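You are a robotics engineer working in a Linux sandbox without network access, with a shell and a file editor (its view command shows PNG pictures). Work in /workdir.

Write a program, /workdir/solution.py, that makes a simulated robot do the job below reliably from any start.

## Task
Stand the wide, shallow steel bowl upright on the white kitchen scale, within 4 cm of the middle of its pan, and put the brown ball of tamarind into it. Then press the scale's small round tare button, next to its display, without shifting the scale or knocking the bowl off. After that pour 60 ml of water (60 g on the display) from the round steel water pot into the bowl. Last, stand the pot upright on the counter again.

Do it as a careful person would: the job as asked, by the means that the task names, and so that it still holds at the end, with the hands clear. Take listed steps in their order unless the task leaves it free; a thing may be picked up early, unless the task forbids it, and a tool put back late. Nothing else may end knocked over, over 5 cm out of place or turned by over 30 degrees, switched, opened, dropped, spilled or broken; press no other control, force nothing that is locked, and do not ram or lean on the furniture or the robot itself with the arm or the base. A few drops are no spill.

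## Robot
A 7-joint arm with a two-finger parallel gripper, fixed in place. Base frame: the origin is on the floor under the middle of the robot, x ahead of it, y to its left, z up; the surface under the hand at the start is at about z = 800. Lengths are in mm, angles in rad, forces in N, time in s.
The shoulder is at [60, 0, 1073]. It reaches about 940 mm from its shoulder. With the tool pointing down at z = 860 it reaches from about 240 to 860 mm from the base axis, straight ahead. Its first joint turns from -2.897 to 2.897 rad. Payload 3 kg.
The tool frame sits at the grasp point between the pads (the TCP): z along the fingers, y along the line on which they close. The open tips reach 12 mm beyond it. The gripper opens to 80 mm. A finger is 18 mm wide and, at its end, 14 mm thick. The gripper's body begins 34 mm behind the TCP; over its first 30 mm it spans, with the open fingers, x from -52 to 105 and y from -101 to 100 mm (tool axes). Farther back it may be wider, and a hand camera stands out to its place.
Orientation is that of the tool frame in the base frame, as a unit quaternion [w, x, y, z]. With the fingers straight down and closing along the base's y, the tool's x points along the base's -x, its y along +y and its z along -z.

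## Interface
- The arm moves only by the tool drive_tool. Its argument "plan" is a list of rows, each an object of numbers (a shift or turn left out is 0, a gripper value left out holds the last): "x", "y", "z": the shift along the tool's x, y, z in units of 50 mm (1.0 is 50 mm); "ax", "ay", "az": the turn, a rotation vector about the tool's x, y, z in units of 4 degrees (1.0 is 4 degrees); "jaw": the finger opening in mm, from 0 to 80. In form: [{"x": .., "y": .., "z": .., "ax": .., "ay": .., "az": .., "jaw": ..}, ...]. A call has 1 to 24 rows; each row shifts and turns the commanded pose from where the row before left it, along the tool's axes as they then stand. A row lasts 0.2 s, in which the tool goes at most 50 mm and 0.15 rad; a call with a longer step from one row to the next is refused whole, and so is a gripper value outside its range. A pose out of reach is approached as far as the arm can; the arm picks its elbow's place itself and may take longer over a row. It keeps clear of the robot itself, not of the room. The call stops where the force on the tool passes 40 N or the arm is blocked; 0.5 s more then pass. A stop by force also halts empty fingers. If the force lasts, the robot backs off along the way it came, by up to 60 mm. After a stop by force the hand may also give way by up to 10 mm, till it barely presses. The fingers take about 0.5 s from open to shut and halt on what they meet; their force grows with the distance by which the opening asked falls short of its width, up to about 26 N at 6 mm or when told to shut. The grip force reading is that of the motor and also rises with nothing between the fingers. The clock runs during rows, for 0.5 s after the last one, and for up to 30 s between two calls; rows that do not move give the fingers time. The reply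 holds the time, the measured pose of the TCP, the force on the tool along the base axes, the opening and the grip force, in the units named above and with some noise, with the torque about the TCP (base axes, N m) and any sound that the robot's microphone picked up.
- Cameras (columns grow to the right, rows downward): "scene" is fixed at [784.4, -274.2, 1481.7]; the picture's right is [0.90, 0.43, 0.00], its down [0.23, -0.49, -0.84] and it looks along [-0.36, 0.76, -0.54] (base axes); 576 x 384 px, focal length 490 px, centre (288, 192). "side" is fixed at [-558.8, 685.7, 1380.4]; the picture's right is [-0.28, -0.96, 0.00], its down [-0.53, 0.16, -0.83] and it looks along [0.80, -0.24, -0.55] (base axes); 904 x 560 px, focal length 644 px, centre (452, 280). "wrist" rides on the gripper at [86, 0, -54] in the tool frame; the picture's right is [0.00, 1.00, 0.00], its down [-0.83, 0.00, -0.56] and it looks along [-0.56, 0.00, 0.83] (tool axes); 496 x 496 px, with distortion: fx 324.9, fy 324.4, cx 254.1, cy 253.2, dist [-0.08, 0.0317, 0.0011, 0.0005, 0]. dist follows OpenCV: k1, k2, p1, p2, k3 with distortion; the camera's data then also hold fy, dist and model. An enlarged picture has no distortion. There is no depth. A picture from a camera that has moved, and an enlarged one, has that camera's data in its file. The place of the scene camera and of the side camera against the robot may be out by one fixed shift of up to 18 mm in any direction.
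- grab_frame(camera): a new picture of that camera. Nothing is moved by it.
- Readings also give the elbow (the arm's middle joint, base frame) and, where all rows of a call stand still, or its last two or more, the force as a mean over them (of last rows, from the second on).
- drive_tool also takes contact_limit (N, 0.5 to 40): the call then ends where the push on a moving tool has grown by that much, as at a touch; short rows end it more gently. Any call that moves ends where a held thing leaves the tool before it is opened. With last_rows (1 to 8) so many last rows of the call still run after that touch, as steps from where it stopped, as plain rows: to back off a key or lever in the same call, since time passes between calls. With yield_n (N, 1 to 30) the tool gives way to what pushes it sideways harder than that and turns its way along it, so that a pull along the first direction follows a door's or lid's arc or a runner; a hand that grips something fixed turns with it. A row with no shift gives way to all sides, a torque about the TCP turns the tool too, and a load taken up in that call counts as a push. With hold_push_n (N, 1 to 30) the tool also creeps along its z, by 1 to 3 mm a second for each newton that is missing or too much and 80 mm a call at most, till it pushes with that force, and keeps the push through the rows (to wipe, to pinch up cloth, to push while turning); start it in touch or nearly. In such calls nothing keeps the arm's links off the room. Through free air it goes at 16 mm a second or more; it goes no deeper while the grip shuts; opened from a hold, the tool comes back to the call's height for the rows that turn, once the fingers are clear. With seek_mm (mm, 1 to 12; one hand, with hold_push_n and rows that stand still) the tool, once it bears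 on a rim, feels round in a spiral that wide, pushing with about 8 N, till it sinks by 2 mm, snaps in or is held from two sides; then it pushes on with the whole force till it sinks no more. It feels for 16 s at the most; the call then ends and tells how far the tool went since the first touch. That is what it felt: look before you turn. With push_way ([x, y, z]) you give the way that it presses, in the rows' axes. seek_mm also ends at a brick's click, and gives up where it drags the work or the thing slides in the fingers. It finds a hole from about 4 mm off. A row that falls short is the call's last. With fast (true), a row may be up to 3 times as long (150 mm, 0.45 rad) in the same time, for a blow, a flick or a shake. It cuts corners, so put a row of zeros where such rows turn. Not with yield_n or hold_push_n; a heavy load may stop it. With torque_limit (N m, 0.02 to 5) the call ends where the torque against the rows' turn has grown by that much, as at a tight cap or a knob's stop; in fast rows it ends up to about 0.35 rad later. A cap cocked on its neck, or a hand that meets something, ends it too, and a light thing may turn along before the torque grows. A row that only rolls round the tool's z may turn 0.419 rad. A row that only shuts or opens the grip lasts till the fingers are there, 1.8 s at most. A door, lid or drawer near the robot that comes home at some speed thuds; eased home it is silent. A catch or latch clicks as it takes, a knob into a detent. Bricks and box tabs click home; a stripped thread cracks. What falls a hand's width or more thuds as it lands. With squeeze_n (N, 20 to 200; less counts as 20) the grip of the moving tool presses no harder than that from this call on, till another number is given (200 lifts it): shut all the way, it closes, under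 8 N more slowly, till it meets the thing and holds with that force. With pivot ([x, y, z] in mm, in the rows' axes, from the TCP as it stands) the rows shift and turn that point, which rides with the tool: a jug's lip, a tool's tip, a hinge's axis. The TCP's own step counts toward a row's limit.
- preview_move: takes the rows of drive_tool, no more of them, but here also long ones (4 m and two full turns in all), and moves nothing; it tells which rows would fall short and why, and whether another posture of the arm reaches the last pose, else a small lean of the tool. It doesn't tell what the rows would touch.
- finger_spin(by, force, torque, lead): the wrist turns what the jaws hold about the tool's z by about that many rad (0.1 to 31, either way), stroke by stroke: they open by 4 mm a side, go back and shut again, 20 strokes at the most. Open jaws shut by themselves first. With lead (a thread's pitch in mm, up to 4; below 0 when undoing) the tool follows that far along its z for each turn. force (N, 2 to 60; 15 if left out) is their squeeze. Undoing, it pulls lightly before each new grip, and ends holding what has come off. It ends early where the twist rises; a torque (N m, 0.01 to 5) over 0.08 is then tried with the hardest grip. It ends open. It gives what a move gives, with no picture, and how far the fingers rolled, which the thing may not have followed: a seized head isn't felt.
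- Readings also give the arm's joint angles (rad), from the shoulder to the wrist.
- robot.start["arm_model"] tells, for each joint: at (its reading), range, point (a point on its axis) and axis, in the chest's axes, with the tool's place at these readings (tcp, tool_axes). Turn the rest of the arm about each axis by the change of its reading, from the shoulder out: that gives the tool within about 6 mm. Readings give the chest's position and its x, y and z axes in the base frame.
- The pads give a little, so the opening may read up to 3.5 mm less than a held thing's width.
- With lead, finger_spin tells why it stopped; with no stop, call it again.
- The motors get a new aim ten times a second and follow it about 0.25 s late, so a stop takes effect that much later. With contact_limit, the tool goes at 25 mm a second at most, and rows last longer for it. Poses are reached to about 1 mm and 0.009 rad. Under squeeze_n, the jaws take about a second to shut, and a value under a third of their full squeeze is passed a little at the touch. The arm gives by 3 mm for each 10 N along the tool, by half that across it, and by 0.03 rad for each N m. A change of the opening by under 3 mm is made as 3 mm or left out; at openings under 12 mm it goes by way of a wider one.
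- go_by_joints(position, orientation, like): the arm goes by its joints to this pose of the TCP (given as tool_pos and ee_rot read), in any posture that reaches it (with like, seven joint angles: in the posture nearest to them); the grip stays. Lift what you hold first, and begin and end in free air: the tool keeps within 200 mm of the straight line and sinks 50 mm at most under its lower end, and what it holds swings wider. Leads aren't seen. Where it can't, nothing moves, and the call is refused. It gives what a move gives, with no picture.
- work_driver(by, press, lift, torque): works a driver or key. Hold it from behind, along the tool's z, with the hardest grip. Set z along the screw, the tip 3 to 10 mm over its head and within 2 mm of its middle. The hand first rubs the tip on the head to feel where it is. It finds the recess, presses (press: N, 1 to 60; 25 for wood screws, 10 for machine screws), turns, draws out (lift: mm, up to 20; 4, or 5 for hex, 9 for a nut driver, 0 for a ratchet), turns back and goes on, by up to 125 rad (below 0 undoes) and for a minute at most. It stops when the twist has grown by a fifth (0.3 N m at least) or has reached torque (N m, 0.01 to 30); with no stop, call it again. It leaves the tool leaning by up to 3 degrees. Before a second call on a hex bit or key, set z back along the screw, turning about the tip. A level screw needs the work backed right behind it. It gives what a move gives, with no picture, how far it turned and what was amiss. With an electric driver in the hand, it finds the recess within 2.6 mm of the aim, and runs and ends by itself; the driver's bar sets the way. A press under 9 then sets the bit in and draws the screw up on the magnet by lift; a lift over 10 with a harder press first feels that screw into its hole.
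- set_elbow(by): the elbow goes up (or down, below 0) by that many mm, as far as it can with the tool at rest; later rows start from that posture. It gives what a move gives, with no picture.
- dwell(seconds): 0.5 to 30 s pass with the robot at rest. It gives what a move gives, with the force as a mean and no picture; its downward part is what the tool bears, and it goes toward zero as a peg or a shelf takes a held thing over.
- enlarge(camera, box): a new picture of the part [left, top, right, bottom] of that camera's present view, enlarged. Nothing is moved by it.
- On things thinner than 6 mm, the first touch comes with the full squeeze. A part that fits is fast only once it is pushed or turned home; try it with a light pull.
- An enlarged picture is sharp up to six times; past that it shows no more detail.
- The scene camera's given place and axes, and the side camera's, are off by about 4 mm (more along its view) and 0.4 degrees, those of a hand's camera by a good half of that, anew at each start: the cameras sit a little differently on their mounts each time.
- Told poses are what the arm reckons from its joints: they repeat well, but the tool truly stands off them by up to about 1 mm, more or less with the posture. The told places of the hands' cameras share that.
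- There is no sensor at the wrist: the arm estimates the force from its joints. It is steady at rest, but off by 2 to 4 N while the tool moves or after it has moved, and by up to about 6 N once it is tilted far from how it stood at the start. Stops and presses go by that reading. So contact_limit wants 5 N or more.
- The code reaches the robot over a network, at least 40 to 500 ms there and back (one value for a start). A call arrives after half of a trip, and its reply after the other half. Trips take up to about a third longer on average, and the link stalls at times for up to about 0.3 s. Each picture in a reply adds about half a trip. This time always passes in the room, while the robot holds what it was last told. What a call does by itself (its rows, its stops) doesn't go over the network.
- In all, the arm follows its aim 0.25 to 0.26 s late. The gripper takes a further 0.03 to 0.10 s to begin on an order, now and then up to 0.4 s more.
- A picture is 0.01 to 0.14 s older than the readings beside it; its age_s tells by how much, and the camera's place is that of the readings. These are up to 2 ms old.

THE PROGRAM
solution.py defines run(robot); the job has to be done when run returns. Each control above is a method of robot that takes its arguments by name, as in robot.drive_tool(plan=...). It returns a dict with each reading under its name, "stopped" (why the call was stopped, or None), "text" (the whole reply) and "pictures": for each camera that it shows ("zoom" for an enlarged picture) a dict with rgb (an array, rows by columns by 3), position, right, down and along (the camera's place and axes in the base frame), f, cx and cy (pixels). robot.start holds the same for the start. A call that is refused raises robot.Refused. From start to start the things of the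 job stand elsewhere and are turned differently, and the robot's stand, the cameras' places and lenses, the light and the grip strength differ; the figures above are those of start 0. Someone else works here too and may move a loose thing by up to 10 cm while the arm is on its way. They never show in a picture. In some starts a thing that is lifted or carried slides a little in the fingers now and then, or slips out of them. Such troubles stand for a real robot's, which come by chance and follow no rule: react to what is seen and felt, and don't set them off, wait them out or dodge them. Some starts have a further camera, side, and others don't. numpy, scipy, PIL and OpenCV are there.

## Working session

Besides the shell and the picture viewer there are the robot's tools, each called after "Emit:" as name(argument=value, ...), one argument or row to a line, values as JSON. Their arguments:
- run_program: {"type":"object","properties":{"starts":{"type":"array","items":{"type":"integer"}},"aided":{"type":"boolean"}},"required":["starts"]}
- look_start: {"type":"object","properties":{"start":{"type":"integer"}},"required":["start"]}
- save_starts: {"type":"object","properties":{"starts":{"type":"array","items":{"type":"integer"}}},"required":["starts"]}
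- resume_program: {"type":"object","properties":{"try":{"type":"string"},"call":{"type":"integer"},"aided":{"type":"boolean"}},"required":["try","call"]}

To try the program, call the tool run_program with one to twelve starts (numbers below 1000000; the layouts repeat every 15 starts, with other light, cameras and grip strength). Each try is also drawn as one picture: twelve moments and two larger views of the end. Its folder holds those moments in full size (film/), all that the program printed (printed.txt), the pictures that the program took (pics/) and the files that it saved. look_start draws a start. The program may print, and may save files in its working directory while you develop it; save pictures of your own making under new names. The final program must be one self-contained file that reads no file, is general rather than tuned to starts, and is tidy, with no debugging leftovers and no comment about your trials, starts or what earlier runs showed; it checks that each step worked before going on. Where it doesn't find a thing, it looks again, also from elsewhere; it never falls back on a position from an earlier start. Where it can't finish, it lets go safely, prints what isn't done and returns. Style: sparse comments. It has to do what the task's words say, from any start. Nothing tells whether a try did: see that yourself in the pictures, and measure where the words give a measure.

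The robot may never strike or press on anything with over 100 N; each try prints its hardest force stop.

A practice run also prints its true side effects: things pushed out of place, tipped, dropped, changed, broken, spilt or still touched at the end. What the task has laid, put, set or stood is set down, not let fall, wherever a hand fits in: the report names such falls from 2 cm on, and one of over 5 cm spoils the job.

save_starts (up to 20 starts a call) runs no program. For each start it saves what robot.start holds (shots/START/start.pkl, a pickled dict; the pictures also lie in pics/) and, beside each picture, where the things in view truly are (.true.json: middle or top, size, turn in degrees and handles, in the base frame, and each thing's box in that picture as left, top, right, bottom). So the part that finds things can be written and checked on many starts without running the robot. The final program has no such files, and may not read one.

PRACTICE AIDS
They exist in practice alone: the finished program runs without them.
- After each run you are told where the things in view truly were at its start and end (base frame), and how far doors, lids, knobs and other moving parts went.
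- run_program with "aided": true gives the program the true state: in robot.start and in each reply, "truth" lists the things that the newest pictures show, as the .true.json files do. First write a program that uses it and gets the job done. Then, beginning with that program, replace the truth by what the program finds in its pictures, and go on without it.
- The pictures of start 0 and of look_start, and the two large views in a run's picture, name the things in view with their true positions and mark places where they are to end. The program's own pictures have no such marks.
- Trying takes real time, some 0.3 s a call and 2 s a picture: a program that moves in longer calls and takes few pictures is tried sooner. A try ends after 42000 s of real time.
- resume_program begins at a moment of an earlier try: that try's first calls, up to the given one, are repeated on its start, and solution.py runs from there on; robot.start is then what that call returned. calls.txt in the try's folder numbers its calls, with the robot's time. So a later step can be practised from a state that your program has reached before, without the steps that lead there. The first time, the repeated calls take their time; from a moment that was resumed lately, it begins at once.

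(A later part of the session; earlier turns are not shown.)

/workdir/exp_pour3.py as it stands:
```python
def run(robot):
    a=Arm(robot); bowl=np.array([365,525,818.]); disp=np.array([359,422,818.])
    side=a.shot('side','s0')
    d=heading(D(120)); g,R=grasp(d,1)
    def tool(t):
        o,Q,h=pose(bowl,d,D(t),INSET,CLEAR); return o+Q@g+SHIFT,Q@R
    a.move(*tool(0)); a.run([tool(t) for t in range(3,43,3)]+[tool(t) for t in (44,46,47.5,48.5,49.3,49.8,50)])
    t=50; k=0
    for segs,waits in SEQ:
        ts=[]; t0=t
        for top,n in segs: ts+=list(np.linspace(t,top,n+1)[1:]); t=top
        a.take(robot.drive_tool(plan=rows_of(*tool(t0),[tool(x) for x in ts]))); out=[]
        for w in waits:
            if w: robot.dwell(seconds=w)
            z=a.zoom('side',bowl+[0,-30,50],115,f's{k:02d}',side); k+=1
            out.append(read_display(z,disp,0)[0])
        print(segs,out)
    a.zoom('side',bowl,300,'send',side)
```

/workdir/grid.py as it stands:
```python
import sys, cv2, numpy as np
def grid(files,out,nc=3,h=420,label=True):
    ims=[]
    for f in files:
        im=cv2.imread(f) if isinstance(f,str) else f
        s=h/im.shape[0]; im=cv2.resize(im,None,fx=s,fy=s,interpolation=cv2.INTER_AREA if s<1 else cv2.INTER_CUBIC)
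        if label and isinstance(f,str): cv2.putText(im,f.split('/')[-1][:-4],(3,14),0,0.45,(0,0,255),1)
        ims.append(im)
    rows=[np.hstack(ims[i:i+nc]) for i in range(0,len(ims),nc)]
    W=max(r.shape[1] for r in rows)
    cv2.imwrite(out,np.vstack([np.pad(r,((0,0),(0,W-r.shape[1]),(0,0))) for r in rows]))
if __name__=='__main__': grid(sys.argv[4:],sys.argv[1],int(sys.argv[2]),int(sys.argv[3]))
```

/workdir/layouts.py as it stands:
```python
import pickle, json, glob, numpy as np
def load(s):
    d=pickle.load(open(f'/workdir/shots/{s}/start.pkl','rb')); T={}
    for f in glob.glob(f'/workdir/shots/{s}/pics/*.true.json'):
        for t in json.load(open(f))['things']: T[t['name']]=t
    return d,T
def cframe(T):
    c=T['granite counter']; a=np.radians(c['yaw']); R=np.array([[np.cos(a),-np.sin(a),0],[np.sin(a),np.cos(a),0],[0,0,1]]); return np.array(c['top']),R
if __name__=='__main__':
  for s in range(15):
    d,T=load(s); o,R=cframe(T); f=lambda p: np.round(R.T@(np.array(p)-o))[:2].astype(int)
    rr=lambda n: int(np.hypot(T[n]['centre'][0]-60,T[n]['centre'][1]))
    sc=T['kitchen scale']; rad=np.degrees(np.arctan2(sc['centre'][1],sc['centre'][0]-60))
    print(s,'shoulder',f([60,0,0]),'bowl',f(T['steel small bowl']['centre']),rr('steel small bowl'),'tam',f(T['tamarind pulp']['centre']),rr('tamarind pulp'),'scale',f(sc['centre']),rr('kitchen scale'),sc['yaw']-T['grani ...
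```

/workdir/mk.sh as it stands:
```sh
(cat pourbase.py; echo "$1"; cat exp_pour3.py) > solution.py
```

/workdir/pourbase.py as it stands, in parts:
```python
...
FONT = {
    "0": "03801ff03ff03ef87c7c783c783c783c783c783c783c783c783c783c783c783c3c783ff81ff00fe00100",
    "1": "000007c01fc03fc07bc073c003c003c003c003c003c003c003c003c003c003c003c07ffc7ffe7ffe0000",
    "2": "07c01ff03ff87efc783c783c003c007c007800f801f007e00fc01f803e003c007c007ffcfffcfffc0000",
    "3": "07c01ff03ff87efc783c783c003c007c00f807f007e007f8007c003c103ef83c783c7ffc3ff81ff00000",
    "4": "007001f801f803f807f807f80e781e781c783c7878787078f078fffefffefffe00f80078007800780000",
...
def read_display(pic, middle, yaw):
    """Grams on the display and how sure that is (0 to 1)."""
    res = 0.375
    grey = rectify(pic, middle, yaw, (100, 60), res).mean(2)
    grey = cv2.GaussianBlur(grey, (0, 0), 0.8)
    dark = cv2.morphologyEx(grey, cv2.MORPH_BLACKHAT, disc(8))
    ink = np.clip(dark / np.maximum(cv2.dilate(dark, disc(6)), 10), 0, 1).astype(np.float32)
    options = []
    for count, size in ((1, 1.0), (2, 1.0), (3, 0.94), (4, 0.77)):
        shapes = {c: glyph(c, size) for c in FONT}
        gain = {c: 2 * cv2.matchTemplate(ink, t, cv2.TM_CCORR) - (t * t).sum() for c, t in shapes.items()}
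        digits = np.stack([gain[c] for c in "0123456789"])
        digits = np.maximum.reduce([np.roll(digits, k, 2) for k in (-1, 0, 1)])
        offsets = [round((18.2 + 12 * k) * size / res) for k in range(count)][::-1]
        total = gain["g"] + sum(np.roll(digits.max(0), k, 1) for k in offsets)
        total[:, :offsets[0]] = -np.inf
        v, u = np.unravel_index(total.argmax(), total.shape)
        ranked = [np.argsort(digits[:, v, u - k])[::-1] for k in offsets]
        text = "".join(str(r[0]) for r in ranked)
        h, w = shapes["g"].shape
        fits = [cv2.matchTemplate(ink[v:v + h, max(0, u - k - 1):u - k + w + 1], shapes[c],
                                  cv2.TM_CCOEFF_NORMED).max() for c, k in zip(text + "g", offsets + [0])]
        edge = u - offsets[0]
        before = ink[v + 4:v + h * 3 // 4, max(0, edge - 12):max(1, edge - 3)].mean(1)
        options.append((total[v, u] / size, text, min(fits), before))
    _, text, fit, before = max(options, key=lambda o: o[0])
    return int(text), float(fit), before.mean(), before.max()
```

```bash
cd /workdir && sed -n '/^def run/,$p' runs/003_start0/solution.py | head -60; python3 - <<'EOF'
from layouts import *
d,T=load(3); print([k for k in d]); print(d['arm_model']['range']); print({k:(v if k!='rgb' else v.shape) for k,v in d['pictures']['wrist'].items()})
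EOF
```

```text
def run(robot):
    a=Arm(robot); S=robot.start; D=np.radians
    pot=np.array(truth(S,'steel water pot')['centre']); bowl=np.array(truth(S,'steel small bowl')['centre']); tam=np.array(truth(S,'tamarind pulp')['centre'])
    sc=truth(S,'kitchen scale'); pan=np.array(truth(S,'kitchen scale pan')['top']); btn=np.array(truth(S,'kitchen scale tare button')['centre'])
    print(robot.preview_move(plan=[{'x':-2},{'y':20}]))
    def show(name,P,h,thing):
        a.zoom('side',P,h,name); print('   ',name,truth(a.seen,thing))
    out=heading(D(0)); lean=D(8)
    R=frame_zy(-UP*np.cos(lean)-out*np.sin(lean),out)
    g=np.r_[bowl[:2],846]+out*54
    a.swing(g+UP*80,R,jaw=40); a.shot('wrist','w0')
    a.move(g,R,step=20); show('b0',g,110,'steel small bowl')
    a.jaw(0); show('b1',g,110,'steel small bowl'); a.shot('wrist','w1')
    a.move(g+UP*50,R,step=20); show('b2',g+UP*50,110,'steel small bowl'); a.shot('wrist','w2')
    g2=np.r_[pan[:2],846+18]+out*54
    a.swing(g2+UP*32,R); a.move(g2+UP*6,R,step=15)
    a.move(g2-UP*8,R,step=5,contact_limit=6); show('b3',g2,140,'steel small bowl')
    a.jaw(30); a.move(g2+UP*80,R); show('b4',g2,140,'steel small bowl')
    a.zoom('scene',pan+[0,-104,0],40,'d1')
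    R=frame_zy(-UP,heading(D(90)))
    g=np.r_[tam[:2],818]
    a.swing(g+UP*130,R,jaw=70); a.shot('wrist','w3')
    a.move(g,R,step=25); a.shot('wrist','w4')
    for w in range(56,30,-3):
        r=a.jaw(w)
        if r['finger_force']>5: break
    show('t1',g,60,'tamarind pulp')
    a.move(g+UP*110,R,step=25); show('t2',g+UP*110,60,'tamarind pulp'); a.shot('wrist','w5')
    g2=np.r_[pan[:2],818+27]
    a.swing(g2+UP*85,R); a.move(g2,R,step=15,contact_limit=8); a.shot('wrist','w6'); show('t3',g2,110,'tamarind pulp')
    a.jaw(a.last['finger_gap']+8); a.move(g2+UP*85,R,step=20); show('t4',g2,110,'tamarind pulp'); a.shot('wrist','w7')
    a.zoom('scene',pan+[0,-104,0],40,'d2')
    away=unit((btn-pan)*[1,1,0]); lean=D(15)
    R=frame_zy(-UP*np.cos(lean)-away*np.sin(lean),np.cross(away,UP))
    g=np.r_[btn[:2],821]-R[:,2]*12
    a.swing(g+UP*100,R,jaw=0); a.move(g+UP*10,R); a.shot('wrist','w8')
    a.move(g-UP*6,R,step=2,contact_limit=7); a.zoom('scene',btn,90,'d3'); print(truth(a.seen,'kitchen scale tare button'))
    a.move(g+UP*100,R);a.zoom('scene',pan+[0,-104,0],40,'d4')
['stopped', 'text', 'time', 'tool_pos', 'ee_rot', 'ft_force', 'ft_torque', 'finger_gap', 'finger_force', 'joint angles', 'elbow', 'chest position', 'chest axes', 'pictures', 'arm_model']
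[[-2.86234, 2.86234], [-1.72788, 1.72788], [-2.86234, 2.86234], [0.10472, 3.03687], [-2.86234, 2.86234], [-0.57596, 3.12414], [-3.64774, 2.07694]]
{'position': array([ 235.3,  363.1, 1148.3]), 'right': array([-3.9e-03,  1.0e+00,  5.0e-04]), 'down': array([0.8257, 0.003 , 0.5642]), 'along': array([ 0.5642,  0.0026, -0.8257]), 'f': 324.9, 'cx': 254.1, 'cy': 253.2, 'fy': 324.4, 'dist': array([-0.08  ,  0.0317,  0.0011,  0.0005,  0.    ]), 'model': 'radial', 'age_s': 0.123, 'rgb': (496, 496, 3)}
```

```bash
cd /workdir && python3 grid.py v/a.png 4 260 $(for s in 1 2 3 4 5 6 7 8 9 10 11 12 13 14 15 16; do echo shots/$s/pics/000_scene.png; done)
```

```text
(no output)
```

View /workdir/v/a.png

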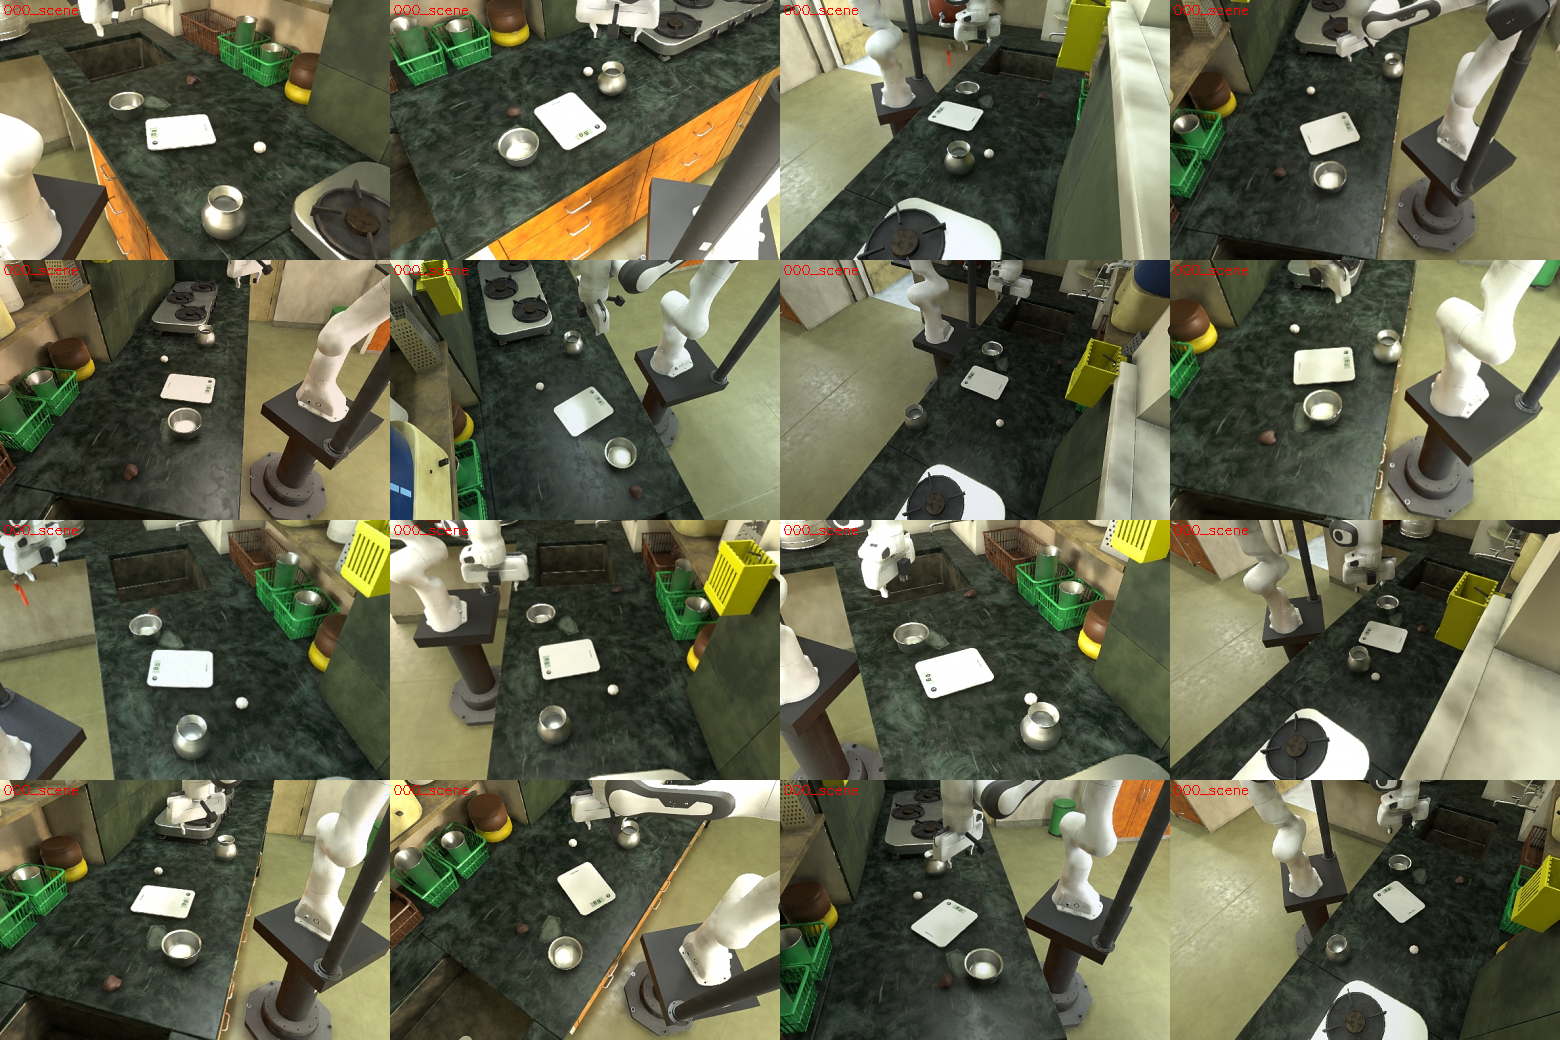

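```bash
cd /workdir && mkdir -p src && cat > src/a_head.py <<'EOF'
"""Stand the bowl on the scale, put the tamarind in, tare, pour 60 g of water, put the pot back.

Lengths are in mm, in the base frame unless named otherwise.
"""
import cv2
import numpy as np
from scipy.spatial.transform import Rotation

UP = np.array([0.0, 0.0, 1.0])
DEG = np.pi / 180
COUNTER = 800.0
SHOULDER = np.array([60.0, 0.0, 0.0])

SCALE_SIZE = (170.0, 220.0, 18.0)
PAN, DISPLAY, BUTTON = (0.0, 18.0), (0.0, -86.0), (55.0, -86.0)
BOWL_RIM, BOWL_WALL, BOWL_HEIGHT = 61.0, 54.0, 57.0
POT_RIM, POT_HEIGHT = 39.0, 107.0
POT_PROFILE = np.array([(29, 0), (49, 24), (53, 48), (44.5, 70), (29.5, 86), (POT_RIM, POT_HEIGHT)])
WATER = 60

EOF
cat > src/b_geom.py <<'EOF'

class Failed(Exception):
    pass


# Geometry

def unit(v):
    return np.asarray(v, float) / np.linalg.norm(v)


def heading(angle):
    return np.array([np.cos(angle), np.sin(angle), 0.0])


def bearing(v):
    return np.arctan2(v[1], v[0])


def flat(v):
    return np.array([v[0], v[1], 0.0])


def apart(a, b):
    return np.hypot(a[0] - b[0], a[1] - b[1])


def at_height(p, z):
    return np.array([p[0], p[1], z])


def rot(vector):
    return cv2.Rodrigues(np.asarray(vector, float))[0]


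def rotvec(matrix):
    return Rotation.from_matrix(matrix).as_rotvec()


def tool_axes(z, y):
    z = unit(z)
    y = unit(y - z * (y @ z))
    return np.column_stack([np.cross(y, z), y, z])


def leaning(toward, angle):
    """The downward direction, swung by an angle toward a level direction."""
    return toward * np.sin(angle) - UP * np.cos(angle)

EOF
cat > src/c_vis.py <<'EOF'

# Vision

def project(pic, points):
    rays = np.asarray(points, float) - pic["position"]
    depth = np.maximum(rays @ pic["along"], 1e-3)
    x, y = np.clip(rays @ pic["right"] / depth, -2, 2), np.clip(rays @ pic["down"] / depth, -2, 2)
    if pic.get("dist") is not None:
        k1, k2, p1, p2, k3 = pic["dist"]
        r2 = x * x + y * y
        gain = 1 + r2 * (k1 + r2 * (k2 + r2 * k3))
        x, y = (x * gain + 2 * p1 * x * y + p2 * (r2 + 2 * x * x),
                y * gain + p1 * (r2 + 2 * y * y) + 2 * p2 * x * y)
    return np.stack([pic["cx"] + pic["f"] * x, pic["cy"] + pic.get("fy", pic["f"]) * y], -1)


def disc(radius):
    return cv2.getStructuringElement(cv2.MORPH_ELLIPSE, (2 * radius + 1, 2 * radius + 1))


def blur(image, sigma):
    return cv2.GaussianBlur(image, (0, 0), sigma)


def top_view(pic, centre, half, res, yaw=0.0):
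    """The level plane through centre as seen from above: colours, places, and what the picture covers."""
    nx, ny = (int(h / res) for h in np.broadcast_to(half, 2))
    x, y = np.meshgrid(np.arange(-nx, nx + 1) * res, np.arange(ny, -ny - 1, -1) * res)
    places = centre + x[..., None] * heading(yaw) + y[..., None] * heading(yaw + np.pi / 2)
    uv = (project(pic, places) - 0.5).astype(np.float32)
    rgb = pic["rgb"].astype(np.float32)
    pixels = res * pic["f"] / np.linalg.norm(centre - pic["position"])
    if pixels > 1.5:
        rgb = blur(rgb, 0.4 * pixels)
    view = cv2.remap(rgb, uv[..., 0], uv[..., 1], cv2.INTER_LINEAR, borderMode=cv2.BORDER_REPLICATE)
    inside = (uv > 1).all(-1) & (uv < np.array(rgb.shape[1::-1]) - 2).all(-1)
    return view, places, inside


def slopes(view, inside):
    """Brightness gradient as complex numbers, softly capped at length one."""
    grey = np.log(blur(view.mean(2), 0.7) + 25)
    slope = (cv2.Sobel(grey, -1, 1, 0) - 1j * cv2.Sobel(grey, -1, 0, 1)) / 8
    return inside * slope / np.hypot(np.abs(slope), 0.05)


def correlate(field, kernel):
    def part(a, b):
        return cv2.filter2D(a.astype(np.float32), -1, b.astype(np.float32), borderType=cv2.BORDER_CONSTANT)
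    return part(field.real, kernel.real) + part(field.imag, kernel.imag)


def offsets(half, res):
    steps = np.arange(-int(half / res), int(half / res) + 1) * res
    return steps - 1j * steps[:, None]


def rim_map(pic, centre, half, res, radius):
    """How well a level circle fits at each place around centre."""
    view, places, inside = top_view(pic, centre, half, res)
    grid = offsets(radius + 3 * res, res)
    ring = np.exp(-0.5 * ((np.abs(grid) - radius) / (0.7 * res)) ** 2)
    return correlate(slopes(view, inside) ** 2, ring * np.exp(2j * np.angle(grid)) / ring.sum()), places

EOF
cat > t.py <<'EOF'
import layouts
exec(''.join(open(f'src/{n}.py').read() for n in ('a_head','b_geom','c_vis')))
for s in range(20):
    d,T=layouts.load(s); line=f'{s:2d}'
    for name,r,z in (('steel small bowl',60,857),('steel water pot',39,907)):
        c=np.array(T[name]['centre']); line+=' | '
        for cam in ('scene','side'):
            m,P=rim_map(d['pictures'][cam],np.array([300,0,z]),(700,950),2.5,r)
            dist=np.hypot(*(P-c)[...,:2].transpose(2,0,1)); rr=np.hypot(P[...,0]-60,P[...,1])
            near=dist<30; i=np.argmax(np.where(near,m,-9)); far=(dist>40)&(rr<920)&(rr>220)
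            line+=f' {cam} {m.flat[i]:.2f} ({m[far].max():.2f}) e{dist.flat[i]:2.0f}'
    print(line)
EOF
time python3 t.py
```

```text
 0 |  scene 0.76 (0.44) e14 side 0.76 (0.41) e12 |  scene 0.80 (0.54) e15 side 0.67 (0.51) e15
 1 |  scene 0.74 (0.44) e 8 side 0.63 (0.36) e24 |  scene 0.81 (0.47) e 5 side 0.74 (0.41) e16
 2 |  scene 0.73 (0.42) e 8 side 0.65 (0.41) e18 |  scene 0.77 (0.55) e21 side 0.25 (0.58) e29
 3 |  scene 0.69 (0.42) e13 side 0.63 (0.52) e27 |  scene 0.74 (0.40) e14 side 0.75 (0.46) e25
 4 |  scene 0.78 (0.47) e13 side 0.65 (0.56) e20 |  scene 0.68 (0.67) e10 side 0.80 (0.39) e22
 5 |  scene 0.78 (0.34) e 3 side 0.62 (0.46) e18 |  scene 0.50 (0.48) e 5 side 0.74 (0.53) e 6
 6 |  scene 0.79 (0.42) e 4 side 0.65 (0.46) e10 |  scene 0.68 (0.71) e 6 side 0.60 (0.38) e23
 7 |  scene 0.75 (0.32) e 8 side 0.55 (0.40) e19 |  scene 0.67 (0.40) e11 side 0.78 (0.51) e16
 8 |  scene 0.76 (0.41) e10 side 0.62 (0.43) e20 |  scene 0.70 (0.48) e19 side 0.79 (0.49) e18
 9 |  scene 0.72 (0.44) e 8 side 0.79 (0.41) e10 |  scene 0.75 (0.54) e 5 side 0.74 (0.44) e24
10 |  scene 0.77 (0.42) e13 side 0.75 (0.36) e 3 |  scene 0.72 (0.47) e11 side 0.83 (0.64) e 2
11 |  scene 0.73 (0.46) e11 side 0.70 (0.38) e14 |  scene 0.71 (0.53) e 6 side 0.55 (0.43) e29
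12 |  scene 0.73 (0.39) e20 side 0.80 (0.36) e 6 |  scene 0.72 (0.44) e16 side 0.75 (0.47) e 7
13 |  scene 0.80 (0.39) e21 side 0.61 (0.39) e23 |  scene 0.24 (0.67) e29 side 0.79 (0.42) e14
14 |  scene 0.80 (0.43) e 3 side 0.68 (0.41) e13 |  scene 0.64 (0.67) e21 side 0.84 (0.40) e 6
15 |  scene 0.85 (0.43) e15 side 0.63 (0.37) e24 |  scene 0.47 (0.55) e17 side 0.64 (0.61) e 8
16 |  scene 0.75 (0.34) e 4 side 0.19 (0.55) e29 |  scene 0.69 (0.39) e 4 side 0.69 (0.40) e30
17 |  scene 0.74 (0.44) e13 side 0.75 (0.37) e17 |  scene 0.73 (0.54) e 4 side 0.69 (0.47) e30
18 |  scene 0.77 (0.45) e 7 side 0.53 (0.52) e29 |  scene 0.69 (0.40) e 4 side 0.58 (0.46) e29
19 |  scene 0.78 (0.40) e16 side 0.62 (0.38) e18 |  scene 0.74 (0.52) e28 side 0.81 (0.43) e19
real	0m7.818s
user	0m7.222s
sys	0m0.556s
```

```bash
cd /workdir
grep -a "^jaw" runs/003_start0/printed.txt | cut -c1-80 | sed -n 3,12p
sh mk.sh "INSET=8;CLEAR=9;SHIFT=np.zeros(3);SEQ=[([(54,4)],[0]),([(57,3)],[0]),([(60,3)],[0]),([(63,3)],[0,0]),([(56,6)],[3,4]),([(63.5,5),(63.5,5),(57,4)],[1,4]),([(64,5),(64,5),(57,4)],[1,4]),([(64.5,5),(64.5,5),(57,4)],[1,4]),([(65,5),(65,5),(57,4)],[1,4])]"
```

```text
jaw 56 55.7 0.0 [0.5, 0.4, -1.9] None
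jaw 53 52.8 0.1 [0.6, 0.4, -2.0] None
jaw 50 50.5 2.5 [0.5, 0.5, -2.1] None
jaw 47 48.7 8.0 [0.5, 0.3, -2.0] None
jaw 56.7 51.9 0.1 [-1.3, 1.2, -1.1] None
```

Emit:
resume_program(
  try="010_start0",
  call=75,
)

```text
start 0: the program ran to its end; ended at 197 s after 38 calls; force stops 0; side effects: grinder lota tipped; spilled 11 ml or g; grinder lota is still touched; katori was dropped, not set down; something was spilt; picture: runs/013_start0/film.png
truly, at the start (base frame, mm): steel small bowl middle [104.0, 604.0, 829.0], turned -64.0 degrees; kitchen scale pan top [359.0, 526.0, 818.0], turned 0.0 degrees; tamarind pulp middle [175.0, 711.0, 812.0], turned 143.0 degrees; kitchen scale tare button middle [414.0, 422.0, 819.0], slid to -0.0 (shut 0.0, open 2.0); steel water pot middle [628.0, 279.0, 854.0], turned 161.0 degrees; granite counter top [382.0, 523.0, 800.0], turned -45.0 degrees; kitchen scale middle [359.0, 508.0, 809.0], turned 0.0 degrees
truly, at the end (base frame, mm): steel small bowl middle [365.0, 525.0, 847.0], turned -57.0 degrees; kitchen scale pan top [359.0, 526.0, 818.0], turned 0.0 degrees; tamarind pulp middle [352.0, 535.0, 834.0], turned -162.0 degrees; kitchen scale tare button middle [414.0, 422.0, 819.0], slid to -0.0 (shut 0.0, open 2.0); steel water pot middle [400.0, 461.0, 938.0], turned -155.0 degrees; granite counter top [382.0, 523.0, 800.0], turned -45.0 degrees; kitchen scale middle [359.0, 508.0, 809.0], turned 0.0 degrees; garlic middle [556.0, 462.0, 816.0], turned -45.0 degrees; sink side top drawer middle [220.0, 510.0, 614.0], slid to 0.0 (shut 0.0, open 368.0)
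truly, parts that move: kitchen scale tare button slides from 0 (shut) to 2 (open) mm: -0 at the start, -0 to -0 on the way, -0 at the end; sink side top drawer slides from 0 (shut) to 368 (open) mm: 0 at the start, 0 to 0 on the way, 0 at the end
[(54, 4)] [0]
[(57, 3)] [0]
[(60, 3)] [10]
[(63, 3)] [36, 39]
[(56, 6)] [29, 29]
[(63.5, 5), (63.5, 5), (57, 4)] [31, 37]
[(64, 5), (64, 5), (57, 4)] [44, 44]
[(64.5, 5), (64.5, 5), (57, 4)] [52, 52]
[(65, 5), (65, 5), (57, 4)] [57, 57]
```

```bash
cd /workdir
cat >> src/c_vis.py <<'EOF'

def scale_outline():
    """Edge points of the scale in its own plane, with arrows to their bright side: (body, controls)."""
    def rounded(centre, width, length, radius):
        turn = np.exp(1j * np.linspace(0, 2 * np.pi, 8 * int(radius), endpoint=False))
        corner = np.sign(turn.real) * (width / 2 - radius) + 1j * np.sign(turn.imag) * (length / 2 - radius)
        xs, ys = np.arange(radius - width / 2, width / 2 - radius), np.arange(radius - length / 2, length / 2 - radius)
        parts = [(corner + radius * turn, turn)]
        for side in (1, -1):
            parts += [(xs + side * 0.5j * length, side * 1j + 0 * xs), (side * width / 2 + 1j * ys, side + 0j * ys)]
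        points, normals = map(np.concatenate, zip(*parts))
        return points + complex(*centre), normals

    points, normals = rounded((0, 0), *SCALE_SIZE[:2], 20)
    controls = zip(rounded(DISPLAY, 60, 24, 1), rounded(BUTTON, 17, 17, 8.5))
    return (points, -normals), tuple(np.concatenate(c) for c in controls)


def scale_maps(pic, centre, half, res, yaws):
    """How well the scale's outline and its controls fit at each place and yaw."""
    view, places, inside = top_view(pic, centre, half, res)
    field = slopes(view, inside)
    eye = pic["position"] - centre
    drop = complex(*eye[:2]) * 15 / (eye[2] + 15)
    reach = int(165 / res)
    maps = []
    for yaw in yaws:
        kernel = np.zeros((2 * reach + 1, 2 * reach + 1), complex)
        for (points, normals), weight, sides in zip(scale_outline(), (0.7, 0.3), (True, False)):
            points, normals = points * np.exp(1j * yaw), normals * np.exp(1j * yaw)
            if sides:
                # the side walls that face the camera are as white as the top
                facing = ((complex(*eye[:2]) - points) * normals.conj()).real < 0
                points = points + facing * (drop - points * 15 / (eye[2] + 15))
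            rows, cols = (np.rint(reach + v / res).astype(int) for v in (-points.imag, points.real))
            np.add.at(kernel, (rows, cols), normals * weight / len(points))
        maps.append(correlate(field, kernel))
    return np.array(maps), places

EOF
cat > t.py <<'EOF'
import layouts,time
exec(''.join(open(f'src/{n}.py').read() for n in ('a_head','b_geom','c_vis')))
for s in range(20):
    d,T=layouts.load(s); line=f'{s:2d}'
    c=np.array(T['kitchen scale']['centre']); ty=T['kitchen scale']['yaw']
    for cam in ('scene','side'):
        t=time.time()
        yaws=np.arange(0,360,6)*DEG
        m,P=scale_maps(d['pictures'][cam],np.array([350,0,818.]),(650,900),6,yaws)
        M=m.max(0); dist=np.hypot(*(P-c)[...,:2].transpose(2,0,1)); rr=np.hypot(P[...,0]-60,P[...,1])
        near=dist<35; i=np.argmax(np.where(near,M,-9)); far=(dist>120)&(rr<920)&(rr>220)
        p=P.reshape(-1,3)[i]; y=yaws[m.reshape(len(yaws),-1)[:,i].argmax()]
        ys=np.r_[y+np.arange(-6,7,1.5)*DEG,y+np.pi+np.arange(-6,7,1.5)*DEG]
        m2,P2=scale_maps(d['pictures'][cam],p,190,2,ys); k=np.unravel_index(m2.argmax(),m2.shape)
        line+=f' | {cam} {M.flat[i]:.2f} ({M[far].max():.2f}) e{dist.flat[i]:2.0f} fine {m2[:9].max():.2f}/{m2[9:].max():.2f} e{apart(P2[k[1:]],c):2.0f} yaw {(ys[k[0]]/DEG-ty+180)%360-180:4.0f}'
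    print(line,round(time.time()-t,1))
EOF
time python3 t.py
```

```text
 0 | scene 0.92 (0.43) e15 fine 0.73/0.63 e13 yaw    0 | side 0.79 (0.50) e21 fine 0.67/0.51 e13 yaw    0 0.5
 1 | scene 0.86 (0.44) e 9 fine 0.73/0.60 e 8 yaw    0 | side 0.88 (0.45) e18 fine 0.66/0.56 e21 yaw    0 0.5
 2 | scene 0.89 (0.46) e19 fine 0.87/0.69 e19 yaw    0 | side 0.66 (0.51) e25 fine 0.64/0.46 e33 yaw    0 0.5
 3 | scene 0.90 (0.40) e17 fine 0.87/0.72 e21 yaw    1 | side 0.87 (0.43) e25 fine 0.48/0.44 e29 yaw   -0 0.5
 4 | scene 0.89 (0.46) e 7 fine 0.93/0.72 e10 yaw   -2 | side 0.90 (0.41) e23 fine 0.56/0.50 e24 yaw   -2 0.5
 5 | scene 0.85 (0.44) e12 fine 0.71/0.54 e 9 yaw    0 | side 0.84 (0.43) e15 fine 0.63/0.55 e17 yaw    0 0.5
 6 | scene 0.87 (0.43) e 8 fine 0.92/0.69 e 4 yaw   -1 | side 0.88 (0.49) e26 fine 0.51/0.49 e24 yaw   -4 0.5
 7 | scene 0.94 (0.42) e11 fine 0.87/0.68 e11 yaw    0 | side 0.91 (0.43) e21 fine 0.57/0.44 e23 yaw    0 0.5
 8 | scene 0.91 (0.43) e18 fine 0.91/0.70 e19 yaw   -0 | side 0.82 (0.41) e23 fine 0.53/0.48 e25 yaw   -0 0.5
 9 | scene 0.88 (0.42) e 9 fine 0.87/0.69 e 4 yaw    1 | side 0.59 (0.48) e26 fine 0.51/0.41 e20 yaw   -2 0.5
10 | scene 0.91 (0.46) e14 fine 0.92/0.71 e15 yaw    0 | side 0.91 (0.42) e 2 fine 0.58/0.38 e 2 yaw    0 0.5
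11 | scene 0.86 (0.45) e11 fine 0.77/0.64 e 9 yaw    0 | side 0.77 (0.38) e32 fine 0.64/0.43 e21 yaw    0 0.5
12 | scene 0.91 (0.41) e16 fine 0.89/0.71 e15 yaw    2 | side 0.57 (0.51) e18 fine 0.59/0.47 e19 yaw    0 0.5
13 | scene 0.78 (0.45) e32 fine 0.85/0.69 e32 yaw    0 | side 0.82 (0.44) e12 fine 0.65/0.48 e15 yaw    0 0.5
14 | scene 0.93 (0.75) e19 fine 0.93/0.69 e16 yaw    0 | side 0.78 (0.47) e11 fine 0.52/0.44 e 7 yaw    0 0.5
15 | scene 0.69 (0.46) e15 fine 0.74/0.60 e14 yaw    0 | side 0.93 (0.42) e14 fine 0.63/0.44 e14 yaw    0 0.5
16 | scene 0.92 (0.42) e 7 fine 0.93/0.73 e 7 yaw    0 | side 0.79 (0.45) e34 fine 0.73/0.65 e50 yaw    0 0.5
17 | scene 0.91 (0.40) e 8 fine 0.91/0.69 e 3 yaw    2 | side 0.76 (0.45) e34 fine 0.70/0.63 e29 yaw    0 0.5Traceback (most recent call last):
  File "/workdir/t.py", line 14, in <module>
    m2,P2=scale_maps(d['pictures'][cam],p,190,2,ys); k=np.unravel_index(m2.argmax(),m2.shape)
          ~~~~~~~~~~^^^^^^^^^^^^^^^^^^^^^^^^^^^^^^^
  File "<string>", line 169, in scale_maps
IndexError: index 165 is out of bounds for axis 0 with size 165

real	0m18.756s
user	0m18.367s
sys	0m0.240s
```

```bash
cd /workdir && sed -i 's|reach = int(165 / res)|reach = int((150 + abs(drop)) / res)|' src/c_vis.py && cat > t.py <<'EOF'
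import layouts,time
from grid import grid
exec(''.join(open(f'src/{n}.py').read() for n in ('a_head','b_geom','c_vis')))
ims=[]
for s in range(20):
    d,T=layouts.load(s)
    c=np.array(T['tamarind pulp']['centre'])
    v,P,ins=top_view(d['pictures']['wrist'],c,80,1)
    if ins.mean()<0.8: continue
    b=blur(v,1.2); red=(b[...,0]-b[...,1])/(b.sum(2)+30); red-=np.median(red)
    print(s,b[80,80].round(),np.median(b.reshape(-1,3),0).round(),red[70:90,70:90].mean().round(3),red[:40].std().round(3))
    ims+= [np.clip(v[...,::-1]*1.5,0,255).astype(np.uint8),np.dstack([np.clip(red*1000+50,0,255).astype(np.uint8)]*3)]
grid(ims,'v/a.png',8,190)
EOF
python3 t.py
```

```text
8 [108.  76.  57.] [46. 46. 33.] 0.117 0.018
9 [100.  77.  65.] [39. 45. 35.] 0.132 0.012
17 [69. 51. 42.] [27. 30. 22.] 0.123 0.013
```

View /workdir/v/a.png

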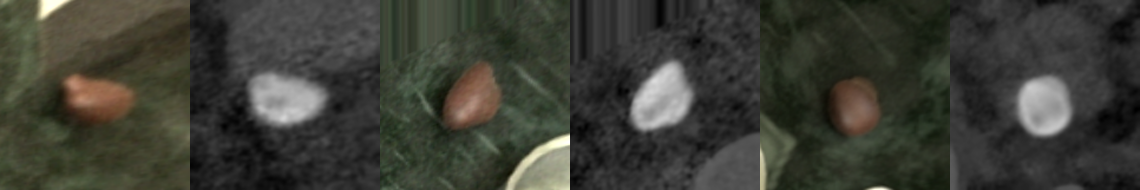

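```bash
cd /workdir && head -c 600 font.txt && cat >> src/c_vis.py <<'EOF'

def peak(scores, places):
    """The best score and its place, between the cells where need be."""
    row, col = np.unravel_index(scores[1:-1, 1:-1].argmax(), np.subtract(scores.shape, 2))
    patch = scores[row:row + 3, col:col + 3]
    weights = np.maximum(patch - 0.7 * patch.max(), 0) + 1e-9
    return float(patch[1, 1]), np.tensordot(weights / weights.sum(), places[row:row + 3, col:col + 3])


def fit_rim(pic, guess, radius, slack):
    """Score and centre of the rim that lies within slack of the guess."""
    scores, places = rim_map(pic, guess, slack + radius + 10, 1.5, radius)
    return peak(np.where(np.linalg.norm(places - guess, axis=2) < slack, scores, 0), places)


def fit_scale(pic, guess, slack, yaws):
    """Score, top centre and yaw of the scale that lies within slack of the guess."""
    centre = guess
    for res, reach, turns in ((5.0, slack, None), (2.0, 10, np.arange(-5, 6) * DEG)):
        if turns is not None:
            ends = (0, np.pi) if np.ptp(yaws) > np.pi else (0,)
            yaws = np.concatenate([yaw + end + turns for end in ends])
        maps, places = scale_maps(pic, centre, reach + 160, res, yaws)
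        maps *= np.linalg.norm(places - centre, axis=2) < reach
        best = maps.max((1, 2)).argmax()
        (score, centre), yaw = peak(maps[best], places), yaws[best]
    return score, centre, yaw


def find_lumps(pic, centre, half, res):
    """Red-brown lumps of the tamarind's size that lie free: (score, centre, outline), best first."""
    view, places, inside = top_view(pic, centre, half, res)
    view = blur(view, 1.5 / res)
    red = (view[..., 0] - view[..., 1]) / (view.sum(2) + 30)
    dark = inside & (view.mean(2) <= np.percentile(view.mean(2)[inside], 40)) if inside.any() else ~inside
    red -= np.median(red[dark])
    mask = cv2.morphologyEx(((red > 0.055) & inside).astype(np.uint8), cv2.MORPH_OPEN, disc(int(4 / res)))
    lumps = []
    for contour in cv2.findContours(mask, cv2.RETR_EXTERNAL, cv2.CHAIN_APPROX_NONE)[0]:
        hull = cv2.convexHull(contour)
        area = cv2.contourArea(hull) * res ** 2
        if not 700 < area < 3600 or max(cv2.minAreaRect(hull)[1]) * res > 85:
            continue
        body = cv2.fillConvexPoly(np.zeros_like(mask), hull, 1)
        around = cv2.dilate(body, disc(int(16 / res))) > cv2.dilate(body, disc(int(6 / res)))
        contrast = red[body > 0].mean() - np.percentile(red[around], 85)
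        if contrast > 0.03 and inside[around].mean() > 0.8:
            middle = places[body > 0].mean(0)
            outline = places[hull[:, 0, 1], hull[:, 0, 0]] - middle
            lumps.append((min(contrast, 0.1) * np.exp(-np.log(area / 1600) ** 2), middle, outline))
    return sorted(lumps, key=lambda lump: -lump[0])


def glyph(char, size):
    bits = np.unpackbits(np.frombuffer(bytes.fromhex(FONT[char].ljust(108, "0")), np.uint8))
    return blur(cv2.resize(bits.reshape(27, 16).astype(np.float32), None, fx=2 * size, fy=2 * size), 0.8)


def read_display(pic, middle, yaw):
    """Grams shown, how well the figures fit (0 to 1), and how far right of the middle the text stands."""
    res = 0.375
    grey = blur(top_view(pic, middle, (50, 30), res, yaw)[0].mean(2), 0.8)
    dark = cv2.morphologyEx(grey, cv2.MORPH_BLACKHAT, disc(8))
    ink = np.clip(dark / np.maximum(cv2.dilate(dark, disc(6)), 10), 0, 1).astype(np.float32)
    options = []
    for count, size in ((1, 1.0), (2, 1.0), (3, 0.94), (4, 0.77)):
        shapes = {char: glyph(char, size) for char in FONT}
        gain = {char: 2 * cv2.matchTemplate(ink, shape, cv2.TM_CCORR) - (shape ** 2).sum()
                for char, shape in shapes.items()}
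        digits = np.stack([gain[char] for char in "0123456789"])
        digits = np.maximum.reduce([np.roll(digits, k, 2) for k in (-1, 0, 1)])
        backs = [round((18.2 + 12 * k) * size / res) for k in reversed(range(count))]
        total = gain["g"] + sum(np.roll(digits.max(0), back, 1) for back in backs)
        total[:, :backs[0]] = -np.inf
        v, u = np.unravel_index(total.argmax(), total.shape)
        text = "".join(str(digits[:, v, u - back].argmax()) for back in backs)
        h, w = shapes["g"].shape
        fit = min(cv2.matchTemplate(ink[v:v + h, max(0, u - back - 1):u - back + w + 1], shapes[char],
                                    cv2.TM_CCOEFF_NORMED).max() for char, back in zip(text + "g", backs + [0]))
        shift = (u + (w - backs[0] - ink.shape[1]) / 2) * res
        options.append((total[v, u] / size, int(text), float(fit), shift))
    return max(options)[1:]

EOF
cat > src/d_arm.py <<'EOF'

# Motion. A pose is a pair: the place of the TCP and the tool's axes as columns.

def line(start, end, step=40.0, turn=0.13):
    (p0, r0), (p1, r1) = start, end
    swivel = rotvec(r0.T @ r1)
    count = int(np.ceil(max(1, np.linalg.norm(p1 - p0) / step, np.linalg.norm(swivel) / turn)))
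    return [(p0 + (p1 - p0) * t, r0 @ rot(swivel * t)) for t in np.arange(1, count + 1) / count]


def arc(start, end, laps=0, pace=1.0, ease=False):
    """Poses on the way round the shoulder; laps makes the tool turn the long way round."""
    (p0, r0), (p1, r1) = start, end
    q = Rotation.from_matrix(r1 @ r0.T).as_quat()
    yaw = (2 * np.arctan2(q[2], q[3]) + np.pi) % (2 * np.pi) - np.pi + 2 * np.pi * laps
    swivel = rotvec(r0.T @ rot(-yaw * UP) @ r1)
    a, b = (np.array([bearing(p - SHOULDER), apart(p, SHOULDER), p[2]]) for p in (p0, p1))
    length = np.linalg.norm((b - a) * [max(a[1], b[1]), 1, 1])
    rows = max(length / 40, (abs(yaw) + np.linalg.norm(swivel)) / 0.13) / pace
    count = int(np.ceil(max(1, rows * (np.pi / 2 if ease else 1))))
    times = np.arange(1, count + 1) / count
    poses = []
    for t in (1 - np.cos(np.pi * times)) / 2 if ease else times:
        angle, radius, z = a + (b - a) * t
        poses.append((SHOULDER + heading(angle) * radius + UP * z, rot(yaw * t * UP) @ r0 @ rot(swivel * t)))
    return poses


def raised(pose, by):
    return pose[0] + UP * by, pose[1]


def drawn_back(pose, by):
    return pose[0] - pose[1][:, 2] * by, pose[1]


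class Chain:
    """The arm's joints, for trying a move out before it is made."""

    def __init__(self, start):
        model = start["arm_model"]
        origin, axes = np.array(start["chest position"]), np.array(start["chest axes"]).T
        self.zero, self.limits = np.array(model["at"]), np.array(model["range"])
        self.points = np.array(model["point"]) @ axes.T + origin
        self.axes = [unit(axes @ axis) for axis in model["axis"]]
        self.tool = axes @ model["tcp"] + origin, axes @ np.array(model["tool_axes"]).T

    def solve(self, joints, pose):
        for _ in range(30):
            turn, shift, points, axes = np.eye(3), np.zeros(3), [], []
            for axis, point, angle in zip(self.axes, self.points, joints - self.zero):
                points.append(turn @ point + shift)
                axes.append(turn @ axis)
                turn = turn @ rot(axis * angle)
                shift = points[-1] - turn @ point
            tcp = turn @ self.tool[0] + shift
            error = np.r_[(pose[0] - tcp) / 300, cv2.Rodrigues(pose[1] @ (turn @ self.tool[1]).T)[0].ravel()]
            if np.linalg.norm(error) < 2e-3:
                return joints
            jacobian = np.vstack([np.cross(axes, tcp - np.array(points)).T / 300, np.transpose(axes)])
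            change = jacobian.T @ np.linalg.solve(jacobian @ jacobian.T + 1e-3 * np.eye(6), error)
            joints = np.clip(joints + change * min(1, 0.4 / np.abs(change).max()), *self.limits.T)
        return None

    def follow(self, joints, poses):
        """The least slack (rad) to a joint's limit or to a stretched elbow, and the last posture."""
        slack = np.inf
        for pose in poses:
            joints = self.solve(joints, pose)
            if joints is None:
                return -1.0, None
            slack = min(slack, *(joints - self.limits[:, 0]), *(self.limits[:, 1] - joints), joints[3] - 0.47)
        return slack, joints


class Arm:
    def __init__(self, robot):
        self.robot, self.chain = robot, Chain(robot.start)
        self.note(robot.start)

    def note(self, reply):
        self.pose = np.array(reply["tool_pos"], float), Rotation.from_quat(np.roll(reply["ee_rot"], -1)).as_matrix()
        self.joints = np.array(reply["joint angles"])
        self.gap, self.squeeze, self.stopped = reply["finger_gap"], reply["finger_force"], reply["stopped"]

    def drive(self, poses, origin=None, jaw=None, **options):
        """Runs through the poses, one to a row. False if something stopped the arm."""
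        for first in range(0, len(poses), 24):
            p, r = self.pose if origin is None else ([origin] + poses)[first]
            rows = []
            for p1, r1 in poses[first:first + 24]:
                steps = np.r_[r.T @ (p1 - p) / 50, rotvec(r.T @ r1) / (4 * DEG)]
                rows.append(dict(zip(("x", "y", "z", "ax", "ay", "az"), steps.tolist())))
                p, r = p1, r1
            if jaw is not None:
                rows[0]["jaw"] = float(jaw)
            self.note(self.robot.drive_tool(plan=rows, **options))
            if self.stopped:
                return False
        return True

    def move(self, pose, step=30.0, **options):
        return self.drive(line(self.pose, pose, step), **options)

    def rise(self, z, step=30.0):
        return self.pose[0][2] > z - 3 or self.move((at_height(self.pose[0], z), self.pose[1]), step)

    def grip(self, opening):
        self.note(self.robot.drive_tool(plan=[{"jaw": float(np.clip(opening, 0, 80))}]))

    def is_at(self, pose):
        return (np.linalg.norm(self.pose[0] - pose[0]) < 8
                and np.linalg.norm(rotvec(self.pose[1].T @ pose[1])) < 0.06)

    def route(self, poses):
        """The slack on the best way through the poses, and the laps on the way to the first of them."""
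        best = -1.0, 0
        for laps in (0, 1, -1):
            path = arc(self.pose, poses[0], laps, pace=2.5)
            for start, end in zip(poses, poses[1:]):
                path += arc(start, end, pace=2.5)
            best = max(best, (self.chain.follow(self.joints, path)[0], laps), key=lambda way: way[0])
            if best[0] > 0.1:
                break
        return best

    def travel(self, pose, jaw=None):
        """Takes the empty hand to a pose, by a way above the things on the counter."""
        if apart(self.pose[0], pose[0]) > 30:
            self.rise(CLEAR_HEIGHT)
        above = raised(pose, max(0, min(CLEAR_HEIGHT, self.pose[0][2]) - pose[0][2]))
        slack, laps = self.route([above])
        if slack > 0:
            path = arc(self.pose, above, laps)
            if above[0][2] > pose[0][2] + 1:
                path += line(above, pose)
            if not self.drive(path, jaw=jaw):
                raise Failed(f"the arm was stopped on its way ({self.stopped})")
        if not self.is_at(pose):
            self.rise(CLEAR_HEIGHT + 100)
            above = raised(pose, max(0, CLEAR_HEIGHT + 100 - pose[0][2]))
            orientation = np.roll(Rotation.from_matrix(pose[1]).as_quat(), 1)
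            self.note(self.robot.go_by_joints(position=above[0].tolist(), orientation=orientation.tolist()))
            if not (self.move(pose, jaw=jaw) and self.is_at(pose)):
                raise Failed("the arm does not get where it has to")

EOF
```

```text
FONT = {
    "0": "03801ff03ff03ef87c7c783c783c783c783c783c783c783c783c783c783c783c3c783ff81ff00fe00100",
    "1": "000007c01fc03fc07bc073c003c003c003c003c003c003c003c003c003c003c003c07ffc7ffe7ffe0000",
    "2": "07c01ff03ff87efc783c783c003c007c007800f801f007e00fc01f803e003c007c007ffcfffcfffc0000",
    "3": "07c01ff03ff87efc783c783c003c007c00f807f007e007f8007c003c103ef83c783c7ffc3ff81ff00000",
    "4": "007001f801f803f807f807f80e781e781c783c7878787078f078fffefffefffe00f80078007800780000",
    "5": "3ff87ffc7ffc7c007800780078007be07ff87ff87cfc703c003e003e003ef83c787c7ffc3ff81ff00100",
    "6": 
```

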